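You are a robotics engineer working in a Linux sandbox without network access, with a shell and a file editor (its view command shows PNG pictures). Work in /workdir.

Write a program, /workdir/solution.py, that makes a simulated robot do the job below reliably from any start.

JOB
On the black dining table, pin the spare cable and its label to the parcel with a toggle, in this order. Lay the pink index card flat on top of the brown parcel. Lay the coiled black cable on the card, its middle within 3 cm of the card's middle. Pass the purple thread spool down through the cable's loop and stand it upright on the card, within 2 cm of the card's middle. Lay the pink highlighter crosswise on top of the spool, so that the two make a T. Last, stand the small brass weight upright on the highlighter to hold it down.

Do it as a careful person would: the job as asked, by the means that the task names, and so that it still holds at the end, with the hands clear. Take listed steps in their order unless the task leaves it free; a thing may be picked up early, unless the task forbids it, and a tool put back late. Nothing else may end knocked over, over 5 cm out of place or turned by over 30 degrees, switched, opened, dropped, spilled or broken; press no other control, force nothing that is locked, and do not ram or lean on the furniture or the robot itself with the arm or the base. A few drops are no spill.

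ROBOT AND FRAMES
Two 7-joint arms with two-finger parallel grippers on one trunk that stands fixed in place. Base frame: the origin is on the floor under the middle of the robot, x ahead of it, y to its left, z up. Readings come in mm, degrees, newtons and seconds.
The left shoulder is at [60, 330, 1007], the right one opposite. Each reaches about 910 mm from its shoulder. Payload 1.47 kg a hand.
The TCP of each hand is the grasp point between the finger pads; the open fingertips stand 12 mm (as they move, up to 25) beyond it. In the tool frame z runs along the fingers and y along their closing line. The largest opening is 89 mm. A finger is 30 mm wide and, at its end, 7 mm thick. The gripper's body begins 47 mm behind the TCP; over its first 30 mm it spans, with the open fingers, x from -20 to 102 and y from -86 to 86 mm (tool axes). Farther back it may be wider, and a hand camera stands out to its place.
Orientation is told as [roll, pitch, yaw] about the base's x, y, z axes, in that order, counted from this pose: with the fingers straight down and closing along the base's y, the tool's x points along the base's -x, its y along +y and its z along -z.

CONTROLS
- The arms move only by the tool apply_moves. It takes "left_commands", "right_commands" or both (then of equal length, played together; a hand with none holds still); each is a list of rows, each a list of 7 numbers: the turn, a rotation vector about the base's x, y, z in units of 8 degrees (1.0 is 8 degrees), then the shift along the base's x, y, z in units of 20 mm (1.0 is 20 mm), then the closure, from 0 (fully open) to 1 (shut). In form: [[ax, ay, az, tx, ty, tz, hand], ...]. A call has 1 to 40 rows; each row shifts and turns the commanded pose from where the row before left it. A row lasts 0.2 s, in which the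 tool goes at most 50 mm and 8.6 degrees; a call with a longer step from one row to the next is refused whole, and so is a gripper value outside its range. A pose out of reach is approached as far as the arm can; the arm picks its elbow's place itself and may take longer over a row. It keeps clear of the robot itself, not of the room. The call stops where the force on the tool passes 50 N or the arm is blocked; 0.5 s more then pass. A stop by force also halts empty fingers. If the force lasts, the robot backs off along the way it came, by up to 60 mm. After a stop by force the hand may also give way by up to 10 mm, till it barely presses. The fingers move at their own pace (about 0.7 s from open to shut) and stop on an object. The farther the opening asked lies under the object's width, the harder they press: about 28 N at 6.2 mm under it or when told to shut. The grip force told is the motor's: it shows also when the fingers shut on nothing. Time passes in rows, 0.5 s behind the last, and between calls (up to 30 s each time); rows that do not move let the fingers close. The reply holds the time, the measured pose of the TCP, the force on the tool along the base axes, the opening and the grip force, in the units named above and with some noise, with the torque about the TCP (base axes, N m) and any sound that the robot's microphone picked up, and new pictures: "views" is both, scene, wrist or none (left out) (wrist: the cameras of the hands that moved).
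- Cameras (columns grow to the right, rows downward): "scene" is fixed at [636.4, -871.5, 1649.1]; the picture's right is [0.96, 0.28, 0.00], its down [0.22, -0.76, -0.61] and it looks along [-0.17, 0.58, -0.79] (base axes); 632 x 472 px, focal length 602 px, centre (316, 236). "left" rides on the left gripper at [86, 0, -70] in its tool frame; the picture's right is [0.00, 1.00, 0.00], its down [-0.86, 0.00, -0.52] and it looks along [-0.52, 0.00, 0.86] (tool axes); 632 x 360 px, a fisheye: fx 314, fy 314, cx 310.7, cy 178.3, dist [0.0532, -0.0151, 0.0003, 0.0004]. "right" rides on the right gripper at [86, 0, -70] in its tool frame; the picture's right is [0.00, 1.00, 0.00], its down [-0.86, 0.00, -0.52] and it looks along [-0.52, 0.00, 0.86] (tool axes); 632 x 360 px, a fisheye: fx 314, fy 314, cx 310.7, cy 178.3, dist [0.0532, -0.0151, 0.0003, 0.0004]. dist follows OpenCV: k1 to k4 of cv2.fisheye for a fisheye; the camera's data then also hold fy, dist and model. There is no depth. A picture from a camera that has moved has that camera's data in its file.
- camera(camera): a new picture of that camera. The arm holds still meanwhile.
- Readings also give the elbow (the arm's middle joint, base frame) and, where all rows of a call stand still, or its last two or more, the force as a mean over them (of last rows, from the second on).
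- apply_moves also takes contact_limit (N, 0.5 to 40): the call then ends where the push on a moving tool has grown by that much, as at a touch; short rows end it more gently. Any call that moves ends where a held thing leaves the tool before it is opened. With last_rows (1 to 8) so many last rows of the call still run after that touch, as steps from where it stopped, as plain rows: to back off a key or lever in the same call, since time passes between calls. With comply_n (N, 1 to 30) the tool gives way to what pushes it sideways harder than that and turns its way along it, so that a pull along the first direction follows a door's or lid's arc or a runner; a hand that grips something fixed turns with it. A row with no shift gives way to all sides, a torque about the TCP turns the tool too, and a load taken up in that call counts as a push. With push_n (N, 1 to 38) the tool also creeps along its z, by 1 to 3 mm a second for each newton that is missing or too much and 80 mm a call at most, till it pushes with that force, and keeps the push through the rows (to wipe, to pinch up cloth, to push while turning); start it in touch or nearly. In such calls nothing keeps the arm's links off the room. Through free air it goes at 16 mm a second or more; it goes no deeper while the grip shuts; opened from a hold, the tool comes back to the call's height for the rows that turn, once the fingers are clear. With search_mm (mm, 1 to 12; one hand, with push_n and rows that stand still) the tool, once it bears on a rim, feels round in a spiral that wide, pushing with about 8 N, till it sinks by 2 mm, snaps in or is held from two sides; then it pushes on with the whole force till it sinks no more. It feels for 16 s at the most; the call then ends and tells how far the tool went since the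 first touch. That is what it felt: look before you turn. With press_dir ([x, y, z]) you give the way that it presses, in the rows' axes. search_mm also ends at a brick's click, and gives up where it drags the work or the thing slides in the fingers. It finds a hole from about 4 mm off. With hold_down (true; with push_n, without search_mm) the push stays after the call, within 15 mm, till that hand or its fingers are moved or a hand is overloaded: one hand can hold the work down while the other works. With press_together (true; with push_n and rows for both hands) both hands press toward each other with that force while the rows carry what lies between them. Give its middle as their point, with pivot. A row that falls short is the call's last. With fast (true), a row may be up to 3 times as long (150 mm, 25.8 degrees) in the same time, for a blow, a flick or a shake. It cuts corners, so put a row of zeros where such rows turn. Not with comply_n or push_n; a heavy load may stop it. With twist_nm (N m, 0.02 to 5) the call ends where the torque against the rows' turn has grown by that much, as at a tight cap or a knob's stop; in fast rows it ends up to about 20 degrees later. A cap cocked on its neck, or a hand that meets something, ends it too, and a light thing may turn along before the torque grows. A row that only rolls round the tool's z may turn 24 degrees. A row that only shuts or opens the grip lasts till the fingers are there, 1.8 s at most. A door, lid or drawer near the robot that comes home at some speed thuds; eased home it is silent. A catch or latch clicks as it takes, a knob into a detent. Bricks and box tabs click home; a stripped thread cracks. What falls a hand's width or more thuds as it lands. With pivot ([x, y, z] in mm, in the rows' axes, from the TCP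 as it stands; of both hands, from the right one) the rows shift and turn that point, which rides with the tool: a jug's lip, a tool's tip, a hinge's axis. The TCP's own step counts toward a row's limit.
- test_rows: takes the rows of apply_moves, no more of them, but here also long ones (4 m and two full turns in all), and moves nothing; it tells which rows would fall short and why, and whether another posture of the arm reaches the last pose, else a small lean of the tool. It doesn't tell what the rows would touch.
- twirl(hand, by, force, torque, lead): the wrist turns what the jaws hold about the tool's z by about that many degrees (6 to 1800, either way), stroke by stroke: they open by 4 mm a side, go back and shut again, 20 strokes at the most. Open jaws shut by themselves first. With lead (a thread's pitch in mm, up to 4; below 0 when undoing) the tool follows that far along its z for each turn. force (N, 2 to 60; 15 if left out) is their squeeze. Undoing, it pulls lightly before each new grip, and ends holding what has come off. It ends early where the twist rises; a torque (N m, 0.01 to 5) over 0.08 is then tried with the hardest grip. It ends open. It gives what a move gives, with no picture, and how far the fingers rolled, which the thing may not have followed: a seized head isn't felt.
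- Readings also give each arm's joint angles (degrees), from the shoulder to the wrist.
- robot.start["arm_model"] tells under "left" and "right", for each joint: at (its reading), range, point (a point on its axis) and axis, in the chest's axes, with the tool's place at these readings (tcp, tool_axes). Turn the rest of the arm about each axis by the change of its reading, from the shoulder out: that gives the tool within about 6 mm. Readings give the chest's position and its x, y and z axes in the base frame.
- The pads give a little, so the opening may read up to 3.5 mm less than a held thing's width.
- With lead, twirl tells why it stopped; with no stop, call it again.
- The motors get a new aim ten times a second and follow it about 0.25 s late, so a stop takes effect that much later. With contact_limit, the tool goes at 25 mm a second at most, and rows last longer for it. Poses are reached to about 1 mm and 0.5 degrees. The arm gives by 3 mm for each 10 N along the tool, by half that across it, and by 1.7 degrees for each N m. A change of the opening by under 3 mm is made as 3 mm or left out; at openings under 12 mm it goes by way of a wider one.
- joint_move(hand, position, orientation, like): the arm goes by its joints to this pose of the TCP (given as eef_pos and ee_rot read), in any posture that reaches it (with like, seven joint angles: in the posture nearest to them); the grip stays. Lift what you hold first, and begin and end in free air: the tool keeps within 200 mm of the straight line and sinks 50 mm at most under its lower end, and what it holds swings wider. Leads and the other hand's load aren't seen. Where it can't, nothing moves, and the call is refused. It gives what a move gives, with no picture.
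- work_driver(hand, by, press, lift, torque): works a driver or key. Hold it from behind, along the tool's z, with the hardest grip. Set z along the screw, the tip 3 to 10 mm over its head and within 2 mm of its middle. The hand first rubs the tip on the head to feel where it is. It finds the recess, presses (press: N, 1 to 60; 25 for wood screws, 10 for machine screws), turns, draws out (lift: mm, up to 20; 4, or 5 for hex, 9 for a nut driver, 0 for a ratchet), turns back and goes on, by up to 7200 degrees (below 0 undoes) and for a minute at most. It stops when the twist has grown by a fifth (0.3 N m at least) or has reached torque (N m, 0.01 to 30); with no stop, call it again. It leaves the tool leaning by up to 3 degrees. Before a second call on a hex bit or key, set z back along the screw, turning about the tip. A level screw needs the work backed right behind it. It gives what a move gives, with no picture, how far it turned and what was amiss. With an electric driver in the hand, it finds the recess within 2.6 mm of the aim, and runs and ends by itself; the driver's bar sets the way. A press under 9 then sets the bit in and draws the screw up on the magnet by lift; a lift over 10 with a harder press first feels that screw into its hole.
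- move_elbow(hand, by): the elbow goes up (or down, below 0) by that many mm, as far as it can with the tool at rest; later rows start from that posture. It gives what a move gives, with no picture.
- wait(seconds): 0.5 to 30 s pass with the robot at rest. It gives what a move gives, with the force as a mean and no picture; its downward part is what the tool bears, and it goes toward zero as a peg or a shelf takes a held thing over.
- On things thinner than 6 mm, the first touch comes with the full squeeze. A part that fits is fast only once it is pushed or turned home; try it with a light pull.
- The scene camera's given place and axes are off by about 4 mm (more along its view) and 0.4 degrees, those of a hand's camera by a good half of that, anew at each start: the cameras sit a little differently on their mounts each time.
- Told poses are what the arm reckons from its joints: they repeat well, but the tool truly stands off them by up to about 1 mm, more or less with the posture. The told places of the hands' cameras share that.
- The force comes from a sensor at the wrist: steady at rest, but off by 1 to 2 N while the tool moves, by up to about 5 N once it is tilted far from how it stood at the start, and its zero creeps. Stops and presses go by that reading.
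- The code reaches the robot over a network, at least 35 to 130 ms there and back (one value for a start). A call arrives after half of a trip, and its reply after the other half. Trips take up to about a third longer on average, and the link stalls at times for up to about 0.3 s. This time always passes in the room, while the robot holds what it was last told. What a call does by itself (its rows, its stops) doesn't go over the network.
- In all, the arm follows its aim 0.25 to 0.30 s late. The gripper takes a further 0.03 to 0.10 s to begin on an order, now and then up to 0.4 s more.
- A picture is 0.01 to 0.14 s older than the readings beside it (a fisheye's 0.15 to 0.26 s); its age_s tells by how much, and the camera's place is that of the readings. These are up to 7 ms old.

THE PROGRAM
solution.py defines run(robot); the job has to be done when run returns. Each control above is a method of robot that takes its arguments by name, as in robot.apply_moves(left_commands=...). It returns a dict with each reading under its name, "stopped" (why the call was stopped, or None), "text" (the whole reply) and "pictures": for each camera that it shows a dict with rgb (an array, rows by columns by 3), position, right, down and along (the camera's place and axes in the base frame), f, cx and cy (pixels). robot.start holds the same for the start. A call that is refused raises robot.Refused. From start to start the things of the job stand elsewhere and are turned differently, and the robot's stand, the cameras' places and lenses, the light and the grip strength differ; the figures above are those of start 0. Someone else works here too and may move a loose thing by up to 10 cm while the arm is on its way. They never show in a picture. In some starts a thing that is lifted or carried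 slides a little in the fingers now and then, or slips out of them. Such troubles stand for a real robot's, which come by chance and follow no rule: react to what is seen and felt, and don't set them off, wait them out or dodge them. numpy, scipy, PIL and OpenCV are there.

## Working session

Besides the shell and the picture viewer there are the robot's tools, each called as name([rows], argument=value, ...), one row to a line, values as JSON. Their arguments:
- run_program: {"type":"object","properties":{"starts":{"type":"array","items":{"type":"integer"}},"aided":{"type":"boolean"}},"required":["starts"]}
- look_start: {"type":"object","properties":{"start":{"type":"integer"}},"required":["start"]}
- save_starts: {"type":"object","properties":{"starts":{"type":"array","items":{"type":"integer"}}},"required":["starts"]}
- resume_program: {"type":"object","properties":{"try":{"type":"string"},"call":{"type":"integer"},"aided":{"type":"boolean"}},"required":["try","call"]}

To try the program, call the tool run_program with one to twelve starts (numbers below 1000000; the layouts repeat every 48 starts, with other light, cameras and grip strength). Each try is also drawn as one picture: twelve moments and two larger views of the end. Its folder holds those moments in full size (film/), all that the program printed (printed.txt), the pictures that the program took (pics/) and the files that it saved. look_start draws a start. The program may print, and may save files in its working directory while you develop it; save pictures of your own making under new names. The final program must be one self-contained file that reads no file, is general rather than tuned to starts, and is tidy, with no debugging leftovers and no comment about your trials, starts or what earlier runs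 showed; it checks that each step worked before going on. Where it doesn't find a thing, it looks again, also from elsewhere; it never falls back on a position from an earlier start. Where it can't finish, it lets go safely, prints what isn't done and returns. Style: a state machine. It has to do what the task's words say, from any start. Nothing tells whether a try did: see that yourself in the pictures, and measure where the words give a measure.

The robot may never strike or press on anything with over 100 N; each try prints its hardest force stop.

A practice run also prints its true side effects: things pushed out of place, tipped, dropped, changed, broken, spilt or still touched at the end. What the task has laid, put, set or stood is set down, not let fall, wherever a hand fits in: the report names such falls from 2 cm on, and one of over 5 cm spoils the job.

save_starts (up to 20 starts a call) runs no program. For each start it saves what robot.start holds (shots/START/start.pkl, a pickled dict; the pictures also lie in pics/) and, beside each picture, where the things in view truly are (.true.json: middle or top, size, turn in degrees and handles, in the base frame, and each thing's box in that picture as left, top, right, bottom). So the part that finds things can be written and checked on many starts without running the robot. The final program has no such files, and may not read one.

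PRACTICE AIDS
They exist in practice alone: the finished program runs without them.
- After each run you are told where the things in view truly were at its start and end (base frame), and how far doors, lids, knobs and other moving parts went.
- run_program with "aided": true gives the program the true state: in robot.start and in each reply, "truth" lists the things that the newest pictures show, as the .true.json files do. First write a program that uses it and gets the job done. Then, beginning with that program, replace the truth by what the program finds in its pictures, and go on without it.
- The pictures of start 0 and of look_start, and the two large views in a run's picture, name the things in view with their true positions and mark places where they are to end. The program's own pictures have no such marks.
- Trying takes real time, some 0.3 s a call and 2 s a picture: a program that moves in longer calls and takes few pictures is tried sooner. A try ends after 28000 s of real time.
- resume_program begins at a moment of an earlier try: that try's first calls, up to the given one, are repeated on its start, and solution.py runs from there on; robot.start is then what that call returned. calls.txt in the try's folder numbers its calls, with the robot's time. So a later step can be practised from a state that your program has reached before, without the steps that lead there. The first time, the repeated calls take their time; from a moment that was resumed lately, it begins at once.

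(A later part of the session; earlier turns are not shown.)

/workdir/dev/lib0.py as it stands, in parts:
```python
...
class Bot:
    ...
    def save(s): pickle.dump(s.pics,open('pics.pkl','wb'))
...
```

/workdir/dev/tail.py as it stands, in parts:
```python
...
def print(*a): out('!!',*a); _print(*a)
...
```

run_program(starts=[1036,1037,1038,1039,1040,1041,1042,1043,1044,1045,1046,1047])

```text
start 1036: the program ran to its end; ended at 451 s after 323 calls; force stops 0; side effects: none; picture: runs/053_start1036/film.png
truly, at the start (base frame, mm): index card middle [590.0, -316.0, 741.0], turned -32.0 degrees; small parcel middle [819.0, -73.0, 757.0], turned -173.0 degrees; coiled cable middle [726.0, 279.0, 747.0], turned -90.0 degrees; thread spool middle [443.0, -58.0, 760.0], turned -104.0 degrees; highlighter middle [537.0, 96.0, 748.0], turned 72.0 degrees; brass weight middle [778.0, 16.0, 753.0], turned 83.0 degrees
truly, at the end (base frame, mm): index card middle [825.0, -72.0, 776.0], turned -174.0 degrees; small parcel middle [819.0, -73.0, 757.0], turned -173.0 degrees; coiled cable middle [819.0, -86.0, 784.0], turned -115.0 degrees; thread spool middle [825.0, -70.0, 797.0], turned -116.0 degrees; highlighter middle [825.0, -71.0, 825.0], turned 19.0 degrees; brass weight middle [826.0, -71.0, 846.0], turned 62.0 degrees
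truly, parts that move: reading lamp head turns from -50 (shut) to 0 (open) degrees: 0 at the start, 0 to 0 on the way, 0 at the end; reading lamp switch slides from 0 (shut) to 4 (open) mm: -0 at the start, -0 to -0 on the way, -0 at the end
highlighter: the right arm was stopped: stopped in row 6 (right hand): the held thing left the tool; the commanded pose is now the measured one
weight: the right arm was stopped: stopped in row 3 (right hand): the held thing left the tool; the commanded pose is now the measured one
All five things are in place.

start 1037: the program ran to its end; ended at 366 s after 283 calls; force stops 0; side effects: none; picture: runs/053_start1037/film.png
truly, at the start (base frame, mm): index card middle [489.0, -334.0, 741.0], turned -13.0 degrees; small parcel middle [600.0, -171.0, 757.0], turned -168.0 degrees; coiled cable middle [827.0, 316.0, 747.0], turned -90.0 degrees; thread spool middle [563.0, -16.0, 760.0], turned 3.0 degrees; highlighter middle [454.0, 8.0, 748.0], turned -139.0 degrees; brass weight middle [732.0, 76.0, 753.0], turned 106.0 degrees
truly, at the end (base frame, mm): index card middle [592.0, -172.0, 776.0], turned 13.0 degrees; small parcel middle [600.0, -171.0, 757.0], turned -168.0 degrees; coiled cable middle [581.0, -178.0, 784.0], turned -132.0 degrees; thread spool middle [599.0, -166.0, 797.0], turned -15.0 degrees; highlighter middle [600.0, -166.0, 825.0], turned -163.0 degrees; brass weight middle [604.0, -165.0, 846.0], turned 93.0 degrees
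truly, parts that move: reading lamp switch slides from 0 (shut) to 4 (open) mm: -0 at the start, -0 to -0 on the way, -0 at the end
highlighter: the right arm was stopped: stopped in row 3 (right hand): the held thing left the tool; the commanded pose is now the measured one
All five things are in place.

start 1038: the program ran to its end; ended at 499 s after 401 calls; force stops 0; side effects: none; picture: runs/053_start1038/film.png
truly, at the start (base frame, mm): index card middle [516.0, -298.0, 741.0], turned 17.0 degrees; small parcel middle [712.0, -197.0, 757.0], turned 175.0 degrees; coiled cable middle [810.0, 57.0, 747.0], turned -90.0 degrees; thread spool middle [674.0, -54.0, 760.0], turned -132.0 degrees; highlighter middle [577.0, -27.0, 748.0], turned 16.0 degrees; brass weight middle [721.0, -426.0, 753.0], turned -141.0 degrees
truly, at the end (base frame, mm): index card middle [715.0, -203.0, 776.0], turned -6.0 degrees; small parcel middle [712.0, -197.0, 757.0], turned 175.0 degrees; coiled cable middle [708.0, -212.0, 784.0], turned -110.0 degrees; thread spool middle [716.0, -195.0, 797.0], turned -150.0 degrees; highlighter middle [718.0, -195.0, 825.0], turned 11.0 degrees; brass weight middle [717.0, -195.0, 846.0], turned 140.0 degrees
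truly, parts that move: reading lamp head turns from -50 (shut) to 0 (open) degrees: 0 at the start, 0 to 0 on the way, 0 at the end; reading lamp switch slides from 0 (shut) to 4 (open) mm: -0 at the start, -0 to -0 on the way, -0 at the end
cable: it has left the fingers
weight: the right arm was stopped: stopped in row 5 (right hand): the held thing left the tool; the commanded pose is now the measured one
weight: the right arm was stopped: stopped in row 3 (right hand): the held thing left the tool; the commanded pose is now the measured one
All five things are in place.

start 1039: the program ran to its end; ended at 413 s after 298 calls; force stops 0; side effects: none; picture: runs/053_start1039/film.png
truly, at the start (base frame, mm): index card middle [543.0, -249.0, 741.0], turned -21.0 degrees; small parcel middle [751.0, 150.0, 757.0], turned -91.0 degrees; coiled cable middle [585.0, 218.0, 747.0], turned -90.0 degrees; thread spool middle [432.0, -15.0, 760.0], turned -126.0 degrees; highlighter middle [488.0, 108.0, 748.0], turned 54.0 degrees; brass weight middle [811.0, 61.0, 753.0], turned 50.0 degrees
truly, at the end (base frame, mm): index card middle [751.0, 144.0, 776.0], turned -4.0 degrees; small parcel middle [751.0, 150.0, 757.0], turned -91.0 degrees; coiled cable middle [744.0, 128.0, 784.0], turned -106.0 degrees; thread spool middle [750.0, 146.0, 797.0], turned -81.0 degrees; highlighter middle [750.0, 149.0, 825.0], turned 35.0 degrees; brass weight middle [750.0, 148.0, 846.0], turned 40.0 degrees
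truly, parts that move: reading lamp switch slides from 0 (shut) to 4 (open) mm: -0 at the start, -0 to -0 on the way, -0 at the end
spool: the left arm was stopped: stopped in row 11 (left hand): the held thing left the tool; the commanded pose is now the measured one
All five things are in place.

start 1040: the program ran to its end; ended at 362 s after 261 calls; force stops 0; side effects: none; picture: runs/053_start1040/film.png
truly, at the start (base frame, mm): index card middle [594.0, -377.0, 741.0], turned -173.0 degrees; small parcel middle [727.0, -126.0, 757.0], turned -53.0 degrees; coiled cable middle [531.0, 254.0, 747.0], turned -90.0 degrees; thread spool middle [783.0, 18.0, 760.0], turned -102.0 degrees; highlighter middle [491.0, 106.0, 748.0], turned -64.0 degrees; brass weight middle [597.0, -262.0, 753.0], turned 1.0 degrees
truly, at the end (base frame, mm): index card middle [728.0, -126.0, 776.0], turned -142.0 degrees; small parcel middle [727.0, -126.0, 757.0], turned -53.0 degrees; coiled cable middle [720.0, -139.0, 784.0], turned -118.0 degrees; thread spool middle [729.0, -121.0, 797.0], turned -115.0 degrees; highlighter middle [730.0, -121.0, 825.0], turned -163.0 degrees; brass weight middle [727.0, -122.0, 846.0], turned 19.0 degrees
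truly, parts that move: reading lamp switch slides from 0 (shut) to 4 (open) mm: -0 at the start, -0 to -0 on the way, -0 at the end
All five things are in place.

start 1041: the program ran to its end; ended at 389 s after 289 calls; force stops 0; side effects: none; picture: runs/053_start1041/film.png
truly, at the start (base frame, mm): index card middle [435.0, -188.0, 741.0], turned 114.0 degrees; small parcel middle [736.0, -136.0, 757.0], turned 114.0 degrees; coiled cable middle [709.0, 210.0, 747.0], turned -90.0 degrees; thread spool middle [469.0, 44.0, 760.0], turned -112.0 degrees; highlighter middle [460.0, 175.0, 748.0], turned 132.0 degrees; brass weight middle [832.0, -118.0, 753.0], turned -145.0 degrees
truly, at the end (base frame, mm): index card middle [740.0, -129.0, 776.0], turned 106.0 degrees; small parcel middle [736.0, -136.0, 757.0], turned 114.0 degrees; coiled cable middle [733.0, -145.0, 784.0], turned -110.0 degrees; thread spool middle [738.0, -129.0, 797.0], turned -140.0 degrees; highlighter middle [738.0, -131.0, 825.0], turned 146.0 degrees; brass weight middle [738.0, -132.0, 846.0], turned -120.0 degrees
truly, parts that move: reading lamp switch slides from 0 (shut) to 4 (open) mm: -0 at the start, -0 to -0 on the way, -0 at the end; reading lamp head turns from -50 (shut) to 0 (open) degrees: 0 at the start, 0 to 0 on the way, 0 at the end
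All five things are in place.

start 1042: the program ran to its end; ended at 444 s after 314 calls; force stops 0; side effects: none; picture: runs/053_start1042/film.png
truly, at the start (base frame, mm): index card middle [574.0, -233.0, 741.0], turned -135.0 degrees; small parcel middle [850.0, -107.0, 757.0], turned 178.0 degrees; coiled cable middle [887.0, 252.0, 747.0], turned -90.0 degrees; thread spool middle [482.0, -23.0, 760.0], turned -32.0 degrees; highlighter middle [566.0, 89.0, 748.0], turned -176.0 degrees; brass weight middle [862.0, -187.0, 753.0], turned -76.0 degrees
truly, at the end (base frame, mm): index card middle [855.0, -110.0, 776.0], turned 178.0 degrees; small parcel middle [850.0, -107.0, 757.0], turned 178.0 degrees; coiled cable middle [845.0, -119.0, 784.0], turned -137.0 degrees; thread spool middle [861.0, -106.0, 797.0], turned -48.0 degrees; highlighter middle [863.0, -108.0, 825.0], turned -164.0 degrees; brass weight middle [862.0, -107.0, 846.0], turned -77.0 degrees
truly, parts that move: reading lamp switch slides from 0 (shut) to 4 (open) mm: -0 at the start, -0 to -0 on the way, -0 at the end; reading lamp head turns from -50 (shut) to 0 (open) degrees: 0 at the start, 0 to 0 on the way, 0 at the end
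All five things are in place.

start 1043: the program ran to its end; ended at 372 s after 273 calls; force stops 0; side effects: none; picture: runs/053_start1043/film.png
truly, at the start (base frame, mm): index card middle [620.0, 42.0, 741.0], turned -144.0 degrees; small parcel middle [782.0, -127.0, 757.0], turned -25.0 degrees; coiled cable middle [491.0, 135.0, 747.0], turned -90.0 degrees; thread spool middle [593.0, 193.0, 760.0], turned 169.0 degrees; highlighter middle [601.0, 317.0, 748.0], turned 25.0 degrees; brass weight middle [779.0, 114.0, 753.0], turned -138.0 degrees
truly, at the end (base frame, mm): index card middle [788.0, -134.0, 776.0], turned -109.0 degrees; small parcel middle [782.0, -127.0, 757.0], turned -25.0 degrees; coiled cable middle [780.0, -145.0, 784.0], turned -120.0 degrees; thread spool middle [788.0, -128.0, 797.0], turned 140.0 degrees; highlighter middle [786.0, -125.0, 825.0], turned -32.0 degrees; brass weight middle [788.0, -126.0, 846.0], turned -152.0 degrees
truly, parts that move: reading lamp switch slides from 0 (shut) to 4 (open) mm: -0 at the start, -0 to -0 on the way, -0 at the end; reading lamp head turns from -50 (shut) to 0 (open) degrees: 0 at the start, 0 to 0 on the way, 0 at the end
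weight: the left arm was stopped: stopped in row 5 (left hand): the held thing left the tool; the commanded pose is now the measured one
All five things are in place.

start 1044: the program ran to its end; ended at 403 s after 296 calls; force stops 0; side effects: none; picture: runs/053_start1044/film.png
truly, at the start (base frame, mm): index card middle [604.0, -67.0, 741.0], turned 51.0 degrees; small parcel middle [727.0, 67.0, 757.0], turned -175.0 degrees; coiled cable middle [594.0, 234.0, 747.0], turned -90.0 degrees; thread spool middle [755.0, -165.0, 760.0], turned 109.0 degrees; highlighter middle [452.0, -31.0, 748.0], turned 122.0 degrees; brass weight middle [822.0, -89.0, 753.0], turned 100.0 degrees
truly, at the end (base frame, mm): index card middle [730.0, 67.0, 776.0], turned 4.0 degrees; small parcel middle [727.0, 67.0, 757.0], turned -175.0 degrees; coiled cable middle [726.0, 56.0, 784.0], turned -111.0 degrees; thread spool middle [734.0, 74.0, 797.0], turned 125.0 degrees; highlighter middle [735.0, 78.0, 825.0], turned 31.0 degrees; brass weight middle [735.0, 78.0, 846.0], turned 88.0 degrees
truly, parts that move: reading lamp switch slides from 0 (shut) to 4 (open) mm: -0 at the start, -0 to -0 on the way, -0 at the end
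weight: the right arm was stopped: stopped in row 5 (right hand): the held thing left the tool; the commanded pose is now the measured one
All five things are in place.

start 1045: the program ran to its end; ended at 337 s after 244 calls; force stops 0; side effects: none; picture: runs/053_start1045/film.png
truly, at the start (base frame, mm): index card middle [537.0, -245.0, 741.0], turned -52.0 degrees; small parcel middle [782.0, -55.0, 757.0], turned 87.0 degrees; coiled cable middle [627.0, -67.0, 747.0], turned -90.0 degrees; thread spool middle [490.0, -89.0, 760.0], turned 14.0 degrees; highlighter middle [548.0, 180.0, 748.0], turned -65.0 degrees; brass weight middle [562.0, 11.0, 753.0], turned 10.0 degrees; marker pen middle [851.0, 90.0, 749.0], turned -90.0 degrees
truly, at the end (base frame, mm): index card middle [780.0, -63.0, 776.0], turned -86.0 degrees; small parcel middle [782.0, -55.0, 757.0], turned 87.0 degrees; coiled cable middle [777.0, -78.0, 784.0], turned -99.0 degrees; thread spool middle [780.0, -60.0, 797.0], turned 5.0 degrees; highlighter middle [780.0, -60.0, 825.0], turned -28.0 degrees; brass weight middle [781.0, -60.0, 846.0], turned 12.0 degrees
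truly, parts that move: reading lamp switch slides from 0 (shut) to 4 (open) mm: -0 at the start, -0 to -0 on the way, -0 at the end; reading lamp head turns from -50 (shut) to 0 (open) degrees: 0 at the start, 0 to 0 on the way, 0 at the end
All five things are in place.

start 1046: the program ran to its end; ended at 366 s after 254 calls; force stops 0; side effects: none; picture: runs/053_start1046/film.png
truly, at the start (base frame, mm): index card middle [617.0, -387.0, 741.0], turned -28.0 degrees; small parcel middle [764.0, -1.0, 757.0], turned -77.0 degrees; coiled cable middle [665.0, 86.0, 747.0], turned -90.0 degrees; thread spool middle [575.0, -249.0, 760.0], turned 113.0 degrees; highlighter middle [462.0, 159.0, 748.0], turned -170.0 degrees; brass weight middle [470.0, -147.0, 753.0], turned 26.0 degrees
truly, at the end (base frame, mm): index card middle [762.0, -6.0, 776.0], turned -71.0 degrees; small parcel middle [764.0, -1.0, 757.0], turned -77.0 degrees; coiled cable middle [761.0, -20.0, 784.0], turned -86.0 degrees; thread spool middle [762.0, 0.0, 797.0], turned 123.0 degrees; highlighter middle [765.0, -2.0, 825.0], turned 155.0 degrees; brass weight middle [763.0, -1.0, 846.0], turned 47.0 degrees
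truly, parts that move: reading lamp head turns from -50 (shut) to 0 (open) degrees: 0 at the start, 0 to 0 on the way, 0 at the end; reading lamp switch slides from 0 (shut) to 4 (open) mm: -0 at the start, -0 to -0 on the way, -0 at the end
weight: the fingers did not shut on it
All five things are in place.

start 1047: the program ran to its end; ended at 412 s after 283 calls; force stops 0; side effects: none; picture: runs/053_start1047/film.png
truly, at the start (base frame, mm): index card middle [453.0, -373.0, 741.0], turned -123.0 degrees; small parcel middle [700.0, -63.0, 757.0], turned -59.0 degrees; coiled cable middle [777.0, 185.0, 747.0], turned -90.0 degrees; thread spool middle [618.0, -216.0, 760.0], turned -128.0 degrees; highlighter middle [551.0, 234.0, 748.0], turned -56.0 degrees; brass weight middle [739.0, -237.0, 753.0], turned -114.0 degrees
truly, at the end (base frame, mm): index card middle [707.0, -63.0, 776.0], turned -150.0 degrees; small parcel middle [700.0, -63.0, 757.0], turned -59.0 degrees; coiled cable middle [696.0, -77.0, 784.0], turned -123.0 degrees; thread spool middle [708.0, -60.0, 797.0], turned -121.0 degrees; highlighter middle [712.0, -62.0, 825.0], turned -31.0 degrees; brass weight middle [710.0, -61.0, 846.0], turned -86.0 degrees
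truly, parts that move: reading lamp switch slides from 0 (shut) to 4 (open) mm: -0 at the start, -0 to -0 on the way, -0 at the end
All five things are in place.
```

```bash
cd /workdir; cmp solution.py dev/final_v2.py && echo same
```

```text
same
```

run_program(starts=[1049,1055,1056,1060,1061,1064,1065,1066,1067,1069,1070,1071])

```text
start 1049: the program ran to its end; ended at 517 s after 383 calls; force stops 0; side effects: none; picture: runs/054_start1049/film.png
truly, at the start (base frame, mm): index card middle [556.0, -415.0, 741.0], turned -26.0 degrees; small parcel middle [719.0, -39.0, 757.0], turned -67.0 degrees; coiled cable middle [734.0, 183.0, 747.0], turned -90.0 degrees; thread spool middle [586.0, -204.0, 760.0], turned 26.0 degrees; highlighter middle [505.0, 55.0, 748.0], turned -3.0 degrees; brass weight middle [860.0, -31.0, 753.0], turned 115.0 degrees; marker pen middle [901.0, 90.0, 749.0], turned -90.0 degrees
truly, at the end (base frame, mm): index card middle [716.0, -45.0, 776.0], turned -60.0 degrees; small parcel middle [719.0, -39.0, 757.0], turned -67.0 degrees; coiled cable middle [711.0, -54.0, 784.0], turned -120.0 degrees; thread spool middle [725.0, -43.0, 797.0], turned 33.0 degrees; highlighter middle [726.0, -45.0, 825.0], turned -29.0 degrees; brass weight middle [727.0, -46.0, 846.0], turned 114.0 degrees
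truly, parts that move: reading lamp switch slides from 0 (shut) to 4 (open) mm: -0 at the start, -0 to -0 on the way, -0 at the end
weight: the right arm was stopped: stopped in row 1 (right hand): the held thing left the tool; the commanded pose is now the measured one
cable: the left arm was stopped: stopped in row 1 (left hand): the held thing left the tool; the commanded pose is now the measured one
All five things are in place.

start 1055: the program ran to its end; ended at 480 s after 341 calls; force stops 0; side effects: none; picture: runs/054_start1055/film.png
truly, at the start (base frame, mm): index card middle [569.0, -253.0, 741.0], turned 77.0 degrees; small parcel middle [843.0, 145.0, 757.0], turned -72.0 degrees; coiled cable middle [816.0, -100.0, 747.0], turned -90.0 degrees; thread spool middle [792.0, -229.0, 760.0], turned 69.0 degrees; highlighter middle [613.0, 217.0, 748.0], turned -8.0 degrees; brass weight middle [847.0, 27.0, 753.0], turned 24.0 degrees
truly, at the end (base frame, mm): index card middle [853.0, 145.0, 776.0], turned 118.0 degrees; small parcel middle [843.0, 145.0, 757.0], turned -72.0 degrees; coiled cable middle [857.0, 130.0, 784.0], turned -73.0 degrees; thread spool middle [852.0, 148.0, 797.0], turned 101.0 degrees; highlighter middle [853.0, 150.0, 825.0], turned -13.0 degrees; brass weight middle [853.0, 151.0, 846.0], turned 12.0 degrees
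truly, parts that move: reading lamp switch slides from 0 (shut) to 4 (open) mm: -0 at the start, -0 to -0 on the way, -0 at the end
All five things are in place.

start 1056: the program ran to its end; ended at 370 s after 252 calls; force stops 1, the hardest at 50 N; side effects: none; picture: runs/054_start1056/film.png
truly, at the start (base frame, mm): index card middle [679.0, -446.0, 741.0], turned 168.0 degrees; small parcel middle [782.0, -39.0, 757.0], turned -29.0 degrees; coiled cable middle [655.0, 211.0, 747.0], turned -90.0 degrees; thread spool middle [685.0, -155.0, 760.0], turned -113.0 degrees; highlighter middle [568.0, -199.0, 748.0], turned -155.0 degrees; brass weight middle [680.0, -383.0, 753.0], turned 156.0 degrees
truly, at the end (base frame, mm): index card middle [775.0, -42.0, 776.0], turned -118.0 degrees; small parcel middle [782.0, -39.0, 757.0], turned -29.0 degrees; coiled cable middle [766.0, -56.0, 784.0], turned -117.0 degrees; thread spool middle [776.0, -39.0, 797.0], turned -106.0 degrees; highlighter middle [777.0, -41.0, 825.0], turned -158.0 degrees; brass weight middle [777.0, -41.0, 846.0], turned 178.0 degrees
truly, parts that move: reading lamp head turns from -50 (shut) to 0 (open) degrees: 0 at the start, 0 to 0 on the way, 0 at the end; reading lamp switch slides from 0 (shut) to 4 (open) mm: -0 at the start, -0 to -0 on the way, -0 at the end
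index card: the slide was stopped: stopped in row 6 (right hand): the force on the tool passed its limit at 50 N (the readings are from after the stop); the commanded pose is now the measured one
All five things are in place.

start 1060: the program ran to its end; ended at 338 s after 238 calls; force stops 0; side effects: none; picture: runs/054_start1060/film.png
truly, at the start (base frame, mm): index card middle [636.0, -309.0, 741.0], turned -28.0 degrees; small parcel middle [906.0, -169.0, 757.0], turned 65.0 degrees; coiled cable middle [690.0, -115.0, 747.0], turned -90.0 degrees; thread spool middle [587.0, -89.0, 760.0], turned -50.0 degrees; highlighter middle [627.0, 199.0, 748.0], turned 1.0 degrees; brass weight middle [611.0, -154.0, 753.0], turned -122.0 degrees
truly, at the end (base frame, mm): index card middle [901.0, -165.0, 776.0], turned -31.0 degrees; small parcel middle [906.0, -169.0, 757.0], turned 65.0 degrees; coiled cable middle [901.0, -183.0, 784.0], turned -79.0 degrees; thread spool middle [896.0, -162.0, 797.0], turned -68.0 degrees; highlighter middle [898.0, -161.0, 825.0], turned 12.0 degrees; brass weight middle [898.0, -161.0, 846.0], turned -125.0 degrees
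truly, parts that move: reading lamp switch slides from 0 (shut) to 4 (open) mm: -0 at the start, -0 to -0 on the way, -0 at the end; reading lamp head turns from -50 (shut) to 0 (open) degrees: 0 at the start, 0 to 0 on the way, 0 at the end
All five things are in place.

start 1061: the program ran to its end; ended at 643 s after 505 calls; force stops 0; side effects: none; picture: runs/054_start1061/film.png
truly, at the start (base frame, mm): index card middle [567.0, -380.0, 741.0], turned 68.0 degrees; small parcel middle [802.0, 64.0, 757.0], turned 62.0 degrees; coiled cable middle [632.0, -50.0, 747.0], turned -90.0 degrees; thread spool middle [520.0, -246.0, 760.0], turned -131.0 degrees; highlighter middle [595.0, 77.0, 748.0], turned -38.0 degrees; brass weight middle [829.0, -71.0, 753.0], turned 33.0 degrees
truly, at the end (base frame, mm): index card middle [806.0, 70.0, 776.0], turned 63.0 degrees; small parcel middle [802.0, 64.0, 757.0], turned 62.0 degrees; coiled cable middle [811.0, 56.0, 784.0], turned -65.0 degrees; thread spool middle [807.0, 75.0, 797.0], turned -104.0 degrees; highlighter middle [810.0, 74.0, 825.0], turned -18.0 degrees; brass weight middle [810.0, 74.0, 846.0], turned 97.0 degrees
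truly, parts that move: reading lamp switch slides from 0 (shut) to 4 (open) mm: -0 at the start, -0 to -0 on the way, -0 at the end; reading lamp head turns from -50 (shut) to 0 (open) degrees: 0 at the start, 0 to 0 on the way, 0 at the end
weight: the left arm was stopped: stopped in row 7 (left hand): the held thing left the tool; the commanded pose is now the measured one
weight: the left arm was stopped: stopped in row 8 (left hand): the held thing left the tool; the commanded pose is now the measured one
weight: it is not where it was put
highlighter: it is not where it was put
All five things are in place.

start 1064: the program ran to its end; ended at 412 s after 317 calls; force stops 0; side effects: none; picture: runs/054_start1064/film.png
truly, at the start (base frame, mm): index card middle [536.0, -302.0, 741.0], turned 103.0 degrees; small parcel middle [828.0, -86.0, 757.0], turned -95.0 degrees; coiled cable middle [711.0, 205.0, 747.0], turned -90.0 degrees; thread spool middle [737.0, -159.0, 760.0], turned 112.0 degrees; highlighter middle [534.0, 165.0, 748.0], turned 110.0 degrees; brass weight middle [756.0, -379.0, 753.0], turned -155.0 degrees
truly, at the end (base frame, mm): index card middle [823.0, -82.0, 776.0], turned 108.0 degrees; small parcel middle [828.0, -86.0, 757.0], turned -95.0 degrees; coiled cable middle [823.0, -99.0, 784.0], turned -88.0 degrees; thread spool middle [821.0, -83.0, 797.0], turned 126.0 degrees; highlighter middle [825.0, -83.0, 825.0], turned 18.0 degrees; brass weight middle [824.0, -83.0, 846.0], turned -136.0 degrees
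truly, parts that move: reading lamp switch slides from 0 (shut) to 4 (open) mm: -0 at the start, -0 to -0 on the way, -0 at the end; reading lamp head turns from -50 (shut) to 0 (open) degrees: 0 at the start, 0 to 0 on the way, 0 at the end
spool: the right arm was stopped: stopped in row 1 (right hand): the held thing left the tool; the commanded pose is now the measured one
All five things are in place.

start 1065: the program ran to its end; ended at 381 s after 257 calls; force stops 0; side effects: none; picture: runs/054_start1065/film.png
truly, at the start (base frame, mm): index card middle [683.0, -245.0, 741.0], turned 91.0 degrees; small parcel middle [732.0, -55.0, 757.0], turned -102.0 degrees; coiled cable middle [777.0, 154.0, 747.0], turned -90.0 degrees; thread spool middle [739.0, -200.0, 760.0], turned 174.0 degrees; highlighter middle [535.0, 175.0, 748.0], turned -73.0 degrees; brass weight middle [845.0, -120.0, 753.0], turned 52.0 degrees
truly, at the end (base frame, mm): index card middle [732.0, -50.0, 776.0], turned 78.0 degrees; small parcel middle [732.0, -55.0, 757.0], turned -102.0 degrees; coiled cable middle [726.0, -64.0, 784.0], turned -105.0 degrees; thread spool middle [731.0, -44.0, 797.0], turned -179.0 degrees; highlighter middle [732.0, -42.0, 825.0], turned -29.0 degrees; brass weight middle [733.0, -43.0, 846.0], turned 68.0 degrees
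truly, parts that move: reading lamp switch slides from 0 (shut) to 4 (open) mm: -0 at the start, -0 to -0 on the way, -0 at the end
All five things are in place.

start 1066: the program ran to its end; ended at 391 s after 290 calls; force stops 2, the hardest at 50 N; side effects: none; picture: runs/054_start1066/film.png
truly, at the start (base frame, mm): index card middle [624.0, -200.0, 741.0], turned -165.0 degrees; small parcel middle [776.0, -44.0, 757.0], turned -113.0 degrees; coiled cable middle [873.0, 203.0, 747.0], turned -90.0 degrees; thread spool middle [520.0, -341.0, 760.0], turned -53.0 degrees; highlighter middle [499.0, -78.0, 748.0], turned -144.0 degrees; brass weight middle [574.0, -267.0, 753.0], turned -165.0 degrees
truly, at the end (base frame, mm): index card middle [782.0, -49.0, 776.0], turned -137.0 degrees; small parcel middle [776.0, -44.0, 757.0], turned -113.0 degrees; coiled cable middle [775.0, -64.0, 784.0], turned -114.0 degrees; thread spool middle [785.0, -45.0, 797.0], turned -25.0 degrees; highlighter middle [787.0, -45.0, 825.0], turned -158.0 degrees; brass weight middle [784.0, -46.0, 846.0], turned -147.0 degrees
truly, parts that move: reading lamp head turns from -50 (shut) to 0 (open) degrees: 0 at the start, 0 to 0 on the way, 0 at the end; reading lamp switch slides from 0 (shut) to 4 (open) mm: -0 at the start, -0 to -0 on the way, -0 at the end
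index card: the slide was stopped: stopped in row 6 (right hand): the force on the tool passed its limit at 50 N (the readings are from after the stop); the commanded pose is now the measured one
All five things are in place.

start 1067: the program ran to its end; ended at 402 s after 293 calls; force stops 0; side effects: none; picture: runs/054_start1067/film.png
truly, at the start (base frame, mm): index card middle [713.0, -162.0, 741.0], turned -114.0 degrees; small parcel middle [746.0, 10.0, 757.0], turned 10.0 degrees; coiled cable middle [667.0, 185.0, 747.0], turned -90.0 degrees; thread spool middle [522.0, 37.0, 760.0], turned 50.0 degrees; highlighter middle [529.0, 226.0, 748.0], turned 77.0 degrees; brass weight middle [842.0, 91.0, 753.0], turned 22.0 degrees
truly, at the end (base frame, mm): index card middle [752.0, 10.0, 776.0], turned -171.0 degrees; small parcel middle [746.0, 10.0, 757.0], turned 10.0 degrees; coiled cable middle [749.0, -1.0, 784.0], turned -100.0 degrees; thread spool middle [756.0, 17.0, 797.0], turned 55.0 degrees; highlighter middle [755.0, 17.0, 825.0], turned 27.0 degrees; brass weight middle [753.0, 16.0, 846.0], turned -12.0 degrees
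truly, parts that move: reading lamp switch slides from 0 (shut) to 4 (open) mm: -0 at the start, -0 to -0 on the way, -0 at the end
All five things are in place.

start 1069: the program ran to its end; ended at 437 s after 306 calls; force stops 0; side effects: none; picture: runs/054_start1069/film.png
truly, at the start (base frame, mm): index card middle [597.0, -455.0, 741.0], turned 90.0 degrees; small parcel middle [739.0, -106.0, 757.0], turned 112.0 degrees; coiled cable middle [573.0, 230.0, 747.0], turned -90.0 degrees; thread spool middle [411.0, 69.0, 760.0], turned 0.0 degrees; highlighter middle [530.0, -171.0, 748.0], turned 91.0 degrees; brass weight middle [863.0, -61.0, 753.0], turned 161.0 degrees
truly, at the end (base frame, mm): index card middle [739.0, -113.0, 776.0], turned 121.0 degrees; small parcel middle [739.0, -106.0, 757.0], turned 112.0 degrees; coiled cable middle [739.0, -128.0, 784.0], turned -92.0 degrees; thread spool middle [737.0, -114.0, 797.0], turned -27.0 degrees; highlighter middle [739.0, -113.0, 825.0], turned 18.0 degrees; brass weight middle [740.0, -113.0, 846.0], turned 165.0 degrees
truly, parts that move: reading lamp head turns from -50 (shut) to 0 (open) degrees: 0 at the start, 0 to 0 on the way, 0 at the end; reading lamp switch slides from 0 (shut) to 4 (open) mm: -0 at the start, -0 to -0 on the way, -0 at the end
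index card: the fingers did not get hold of its side
All five things are in place.

start 1070: the program ran to its end; ended at 330 s after 251 calls; force stops 0; side effects: none; picture: runs/054_start1070/film.png
truly, at the start (base frame, mm): index card middle [575.0, -191.0, 741.0], turned -135.0 degrees; small parcel middle [864.0, -102.0, 757.0], turned -166.0 degrees; coiled cable middle [503.0, 90.0, 747.0], turned -90.0 degrees; thread spool middle [805.0, 38.0, 760.0], turned -172.0 degrees; highlighter middle [633.0, 273.0, 748.0], turned -169.0 degrees; brass weight middle [701.0, -14.0, 753.0], turned 103.0 degrees
truly, at the end (base frame, mm): index card middle [870.0, -104.0, 776.0], turned -168.0 degrees; small parcel middle [864.0, -102.0, 757.0], turned -166.0 degrees; coiled cable middle [860.0, -116.0, 784.0], turned -119.0 degrees; thread spool middle [871.0, -101.0, 797.0], turned 174.0 degrees; highlighter middle [870.0, -102.0, 825.0], turned -164.0 degrees; brass weight middle [873.0, -101.0, 846.0], turned 93.0 degrees
truly, parts that move: reading lamp switch slides from 0 (shut) to 4 (open) mm: -0 at the start, -0 to -0 on the way, -0 at the end; reading lamp head turns from -50 (shut) to 0 (open) degrees: 0 at the start, 0 to 0 on the way, 0 at the end
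cable: the right arm was stopped: stopped in row 1 (right hand): the held thing left the tool; the commanded pose is now the measured one
All five things are in place.

start 1071: the program ran to its end; ended at 429 s after 311 calls; force stops 0; side effects: none; picture: runs/054_start1071/film.png
truly, at the start (base frame, mm): index card middle [375.0, 8.0, 741.0], turned 169.0 degrees; small parcel middle [624.0, -27.0, 757.0], turned 84.0 degrees; coiled cable middle [653.0, 381.0, 747.0], turned -90.0 degrees; thread spool middle [414.0, -215.0, 760.0], turned 68.0 degrees; highlighter middle [265.0, 262.0, 748.0], turned -101.0 degrees; brass weight middle [735.0, -74.0, 753.0], turned 6.0 degrees; marker pen middle [701.0, 191.0, 749.0], turned -90.0 degrees
truly, at the end (base frame, mm): index card middle [629.0, -22.0, 776.0], turned 95.0 degrees; small parcel middle [624.0, -27.0, 757.0], turned 84.0 degrees; coiled cable middle [615.0, -30.0, 784.0], turned -136.0 degrees; thread spool middle [632.0, -17.0, 797.0], turned 82.0 degrees; highlighter middle [633.0, -15.0, 825.0], turned -152.0 degrees; brass weight middle [632.0, -16.0, 846.0], turned -26.0 degrees
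truly, parts that move: reading lamp switch slides from 0 (shut) to 4 (open) mm: -0 at the start, -0 to -0 on the way, -0 at the end; reading lamp head turns from -50 (shut) to 0 (open) degrees: 0 at the start, 0 to 0 on the way, 0 at the end
All five things are in place.
```

```bash
cd /workdir; cmp solution.py dev/final_v2.py && echo same; ls runs/054_start1061; cat runs/054_start1061/printed.txt; ls runs/054_start1061/pics | wc -l; ls runs/054_start1061/film
```

```text
same
calls.txt
film
film.png
pics
printed.txt
solution.py
weight: the left arm was stopped: stopped in row 7 (left hand): the held thing left the tool; the commanded pose is now the measured one
weight: the left arm was stopped: stopped in row 8 (left hand): the held thing left the tool; the commanded pose is now the measured one
weight: it is not where it was put
highlighter: it is not where it was put
All five things are in place.
176
00_0s.png
01_25s.png
02_51s.png
03_89s.png
04_127s.png
05_158s.png
06_199s.png
07_246s.png
08_308s.png
09_423s.png
10_525s.png
11_643s.png
```

View /workdir/runs/054_start1061/film.png

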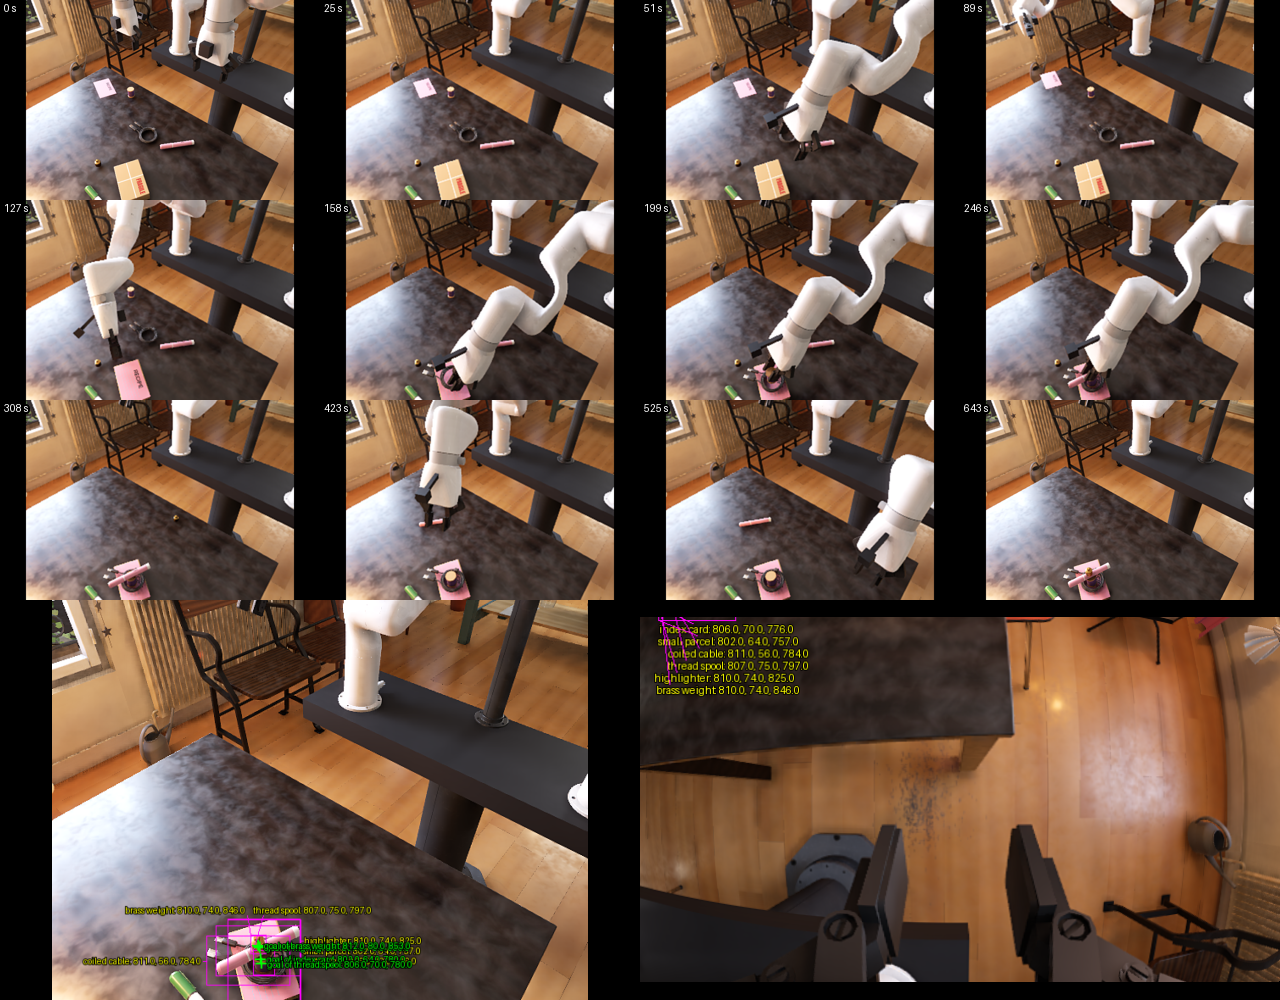

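```bash
cd /workdir; awk 'NR>1' runs/054_start1061/calls.txt | cut -c1-170 | sed -n '150,420p'; ls runs/054_start1061/pics | grep png | tr '\n' ' '
```

```text
151 222.9 s apply_moves
152 223.8 s apply_moves
153 224.9 s wait
154 225.0 s camera
155 226.0 s apply_moves
156 228.7 s apply_moves
157 230.5 s apply_moves
158 231.7 s wait
159 231.8 s camera
160 233.2 s apply_moves
161 233.3 s test_rows
162 233.4 s test_rows
163 234.3 s apply_moves
164 236.7 s apply_moves
165 237.8 s wait
166 237.9 s camera
167 238.8 s apply_moves
168 242.7 s apply_moves
169 246.3 s apply_moves
170 247.1 s apply_moves
171 248.2 s wait
172 248.4 s camera
173 249.6 s apply_moves
174 250.7 s apply_moves
175 252.2 s apply_moves
176 252.3 s test_rows
177 253.7 s apply_moves
178 254.8 s wait
179 254.9 s camera
180 255.3 s test_rows
181 257.2 s apply_moves
182 258.3 s wait
183 258.4 s camera
184 259.9 s apply_moves
185 260.0 s test_rows
186 265.1 s apply_moves
187 265.2 s test_rows
188 270.1 s apply_moves
189 271.2 s wait
190 271.3 s camera
191 272.2 s apply_moves
192 275.5 s apply_moves
193 277.1 s apply_moves
194 278.4 s apply_moves
195 278.5 s test_rows
196 278.6 s test_rows
197 279.5 s apply_moves
198 282.6 s apply_moves
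199 283.4 s apply_moves
200 287.3 s apply_moves
201 290.4 s apply_moves
202 291.2 s apply_moves
203 292.3 s apply_moves
204 293.4 s apply_moves
205 295.0 s apply_moves
206 295.2 s test_rows
207 297.6 s apply_moves
208 298.8 s wait
209 298.9 s camera
210 299.3 s test_rows
211 302.2 s apply_moves
212 303.3 s wait
213 303.4 s camera
214 304.4 s apply_moves
215 304.5 s test_rows
216 308.2 s apply_moves
217 308.3 s test_rows
218 312.8 s apply_moves
219 313.9 s wait
220 314.0 s camera
221 314.9 s apply_moves
222 318.3 s apply_moves
223 319.9 s apply_moves
224 321.2 s apply_moves
225 321.3 s test_rows
226 321.4 s test_rows
227 322.5 s apply_moves
228 324.4 s apply_moves
229 326.1 s wait
230 327.1 s apply_moves
231 328.8 s wait
232 328.9 s test_rows
233 329.8 s apply_moves
234 331.2 s apply_moves
235 332.4 s wait
236 332.5 s camera
237 332.9 s test_rows
238 334.6 s apply_moves
239 335.7 s wait
240 335.8 s camera
241 336.2 s test_rows
242 337.5 s apply_moves
243 338.6 s wait
244 338.7 s camera
245 339.7 s apply_moves
246 339.8 s test_rows
247 341.2 s apply_moves
248 342.1 s apply_moves
249 343.2 s wait
250 343.4 s camera
251 344.2 s apply_moves
252 347.5 s apply_moves
253 349.4 s apply_moves
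254 350.6 s apply_moves
255 350.7 s test_rows
256 350.9 s test_rows
257 351.7 s apply_moves
258 354.6 s apply_moves
259 356.2 s wait
260 357.3 s apply_moves
261 358.9 s wait
262 359.0 s test_rows
263 359.9 s apply_moves
264 361.3 s apply_moves
265 362.4 s wait
266 362.5 s camera
267 362.7 s test_rows
268 364.6 s apply_moves
269 365.7 s wait
270 365.8 s camera
271 366.0 s test_rows
272 367.1 s apply_moves
273 368.2 s wait
274 368.3 s camera
275 368.5 s test_rows
276 369.8 s apply_moves
277 370.9 s wait
278 371.0 s camera
279 371.2 s test_rows
280 372.4 s apply_moves
281 373.6 s wait
282 373.7 s camera
283 374.0 s test_rows
284 375.0 s apply_moves
285 376.1 s apply_moves
286 377.2 s wait
287 377.3 s camera
288 378.2 s test_rows
289 379.5 s apply_moves
290 380.6 s wait
291 380.7 s camera
292 381.7 s test_rows
293 385.5 s apply_moves
294 386.6 s wait
295 386.7 s camera
296 386.9 s test_rows
297 393.5 s apply_moves
298 393.7 s test_rows
299 396.7 s apply_moves
300 397.8 s wait
301 397.9 s camera
302 398.0 s test_rows
303 399.9 s apply_moves
304 401.0 s wait
305 401.1 s camera
306 401.3 s test_rows
307 404.6 s apply_moves
308 405.7 s wait
309 405.8 s camera
310 405.9 s test_rows
311 407.9 s apply_moves
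312 409.0 s wait
313 409.1 s camera
314 409.2 s test_rows
315 411.1 s apply_moves
316 412.2 s wait
317 412.4 s camera
318 412.5 s test_rows
319 415.8 s apply_moves
320 416.9 s wait
321 417.0 s camera
322 417.1 s test_rows
323 419.0 s apply_moves
324 420.1 s apply_moves
325 421.2 s wait
326 421.3 s camera
327 421.4 s test_rows
328 423.2 s apply_moves
329 424.4 s wait
330 424.5 s camera
331 424.6 s test_rows
332 427.7 s apply_moves
333 428.8 s wait
334 428.9 s camera
335 429.0 s test_rows
336 430.9 s apply_moves
337 432.0 s wait
338 432.1 s camera
339 432.3 s test_rows
340 437.7 s apply_moves
341 437.8 s test_rows
342 442.7 s apply_moves
343 443.6 s apply_moves
344 444.7 s wait
345 444.8 s camera
346 447.2 s apply_moves
347 451.9 s joint_move
348 452.0 s test_rows
349 453.4 s apply_moves
350 454.5 s wait
351 454.6 s camera
352 454.9 s test_rows
353 457.5 s apply_moves
354 458.6 s wait
355 458.7 s camera
356 459.1 s test_rows
357 460.2 s apply_moves
358 461.3 s wait
359 461.4 s camera
360 461.8 s test_rows
361 465.4 s apply_moves
362 466.6 s wait
363 466.7 s camera
364 466.8 s test_rows
365 472.7 s apply_moves
366 472.8 s test_rows
367 475.9 s apply_moves
368 477.0 s wait
369 477.1 s camera
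370 477.3 s test_rows
371 479.2 s apply_moves
372 480.3 s wait
373 480.4 s camera
374 480.5 s test_rows
375 483.8 s apply_moves
376 484.9 s wait
377 485.0 s camera
378 485.1 s test_rows
379 487.2 s apply_moves
380 488.3 s wait
381 488.4 s camera
382 488.5 s test_rows
383 490.4 s apply_moves
384 491.5 s wait
385 491.6 s camera
386 491.8 s test_rows
387 495.1 s apply_moves
388 496.2 s wait
389 496.3 s camera
390 496.4 s test_rows
391 498.3 s apply_moves
392 499.4 s wait
393 499.5 s camera
394 499.6 s test_rows
395 501.5 s apply_moves
396 502.6 s wait
397 502.7 s camera
398 502.8 s test_rows
399 506.1 s apply_moves
400 507.2 s wait
401 507.3 s camera
402 507.4 s test_rows
403 509.3 s apply_moves
404 510.4 s wait
405 510.5 s camera
406 510.7 s test_rows
407 515.9 s apply_moves
408 516.0 s test_rows
409 520.1 s apply_moves
410 521.2 s wait
411 521.4 s camera
412 522.8 s test_rows
413 524.4 s apply_moves
414 525.5 s wait
415 525.6 s camera
416 525.8 s test_rows
417 530.0 s apply_moves
418 531.1 s wait
419 531.3 s camera
420 533.1 s apply_moves
421 533.2 s test_rows
000_left.png 000_right.png 000_scene.png 005_left.png 010_right.png 013_left.png 017_left.png 023_right.png 027_right.png 036_left.png 044_right.png 052_right.png 064_right.png 072_right.png 085_right.png 097_right.png 102_right.png 111_left.png 123_left.png 134_left.png 139_left.png 145_left.png 158_left.png 171_left.png 175_left.png 182_left.png 187_left.png 195_left.png 202_left.png 209_left.png 213_left.png 221_right.png 242_right.png 246_right.png 254_left.png 271_left.png 275_left.png 279_left.png 286_left.png 303_left.png 307_left.png 311_left.png 315_left.png 319_left.png 324_left.png 329_left.png 333_left.png 339_right.png 344_right.png 348_right.png 352_right.png 356_right.png 360_right.png 365_right.png 370_right.png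 374_right.png 378_right.png 385_left.png 392_left.png 396_left.png 400_left.png 404_left.png 411_right.png 415_right.png 419_right.png 423_right.png 427_right.png 431_right.png 436_right.png 440_right.png 444_right.png 448_right.png 454_left.png 459_left.png 463_left.png 469_left.png 474_left.png 481_left.png 488_left.png 495_left.png 499_left.png 505_left.png 516_left.png 522_left.png 535_left.png 539_left.png 543_left.png 550_left.png 
```

```bash
cd /workdir; python3 - <<'E'
from PIL import Image, ImageDraw
import glob,os
fs=sorted(glob.glob('runs/054_start1061/pics/*.png'))
names=[os.path.basename(f) for f in fs]
i=names.index('195_left.png')
sel=fs[names.index('182_left.png'):names.index('329_left.png')+1]
W,H=421,240
cols=4
rows=(len(sel)+cols-1)//cols
im=Image.new('RGB',(W*cols,H*rows))
d=ImageDraw.Draw(im)
for k,f in enumerate(sel):
    im.paste(Image.open(f).convert('RGB').resize((W,H)),((k%cols)*W,(k//cols)*H))
    d.text(((k%cols)*W+3,(k//cols)*H+3),os.path.basename(f),fill=(255,255,0))
im.save('/tmp/m1061.png'); print(im.size,len(sel))
E
```

```text
(1684, 1440) 21
```

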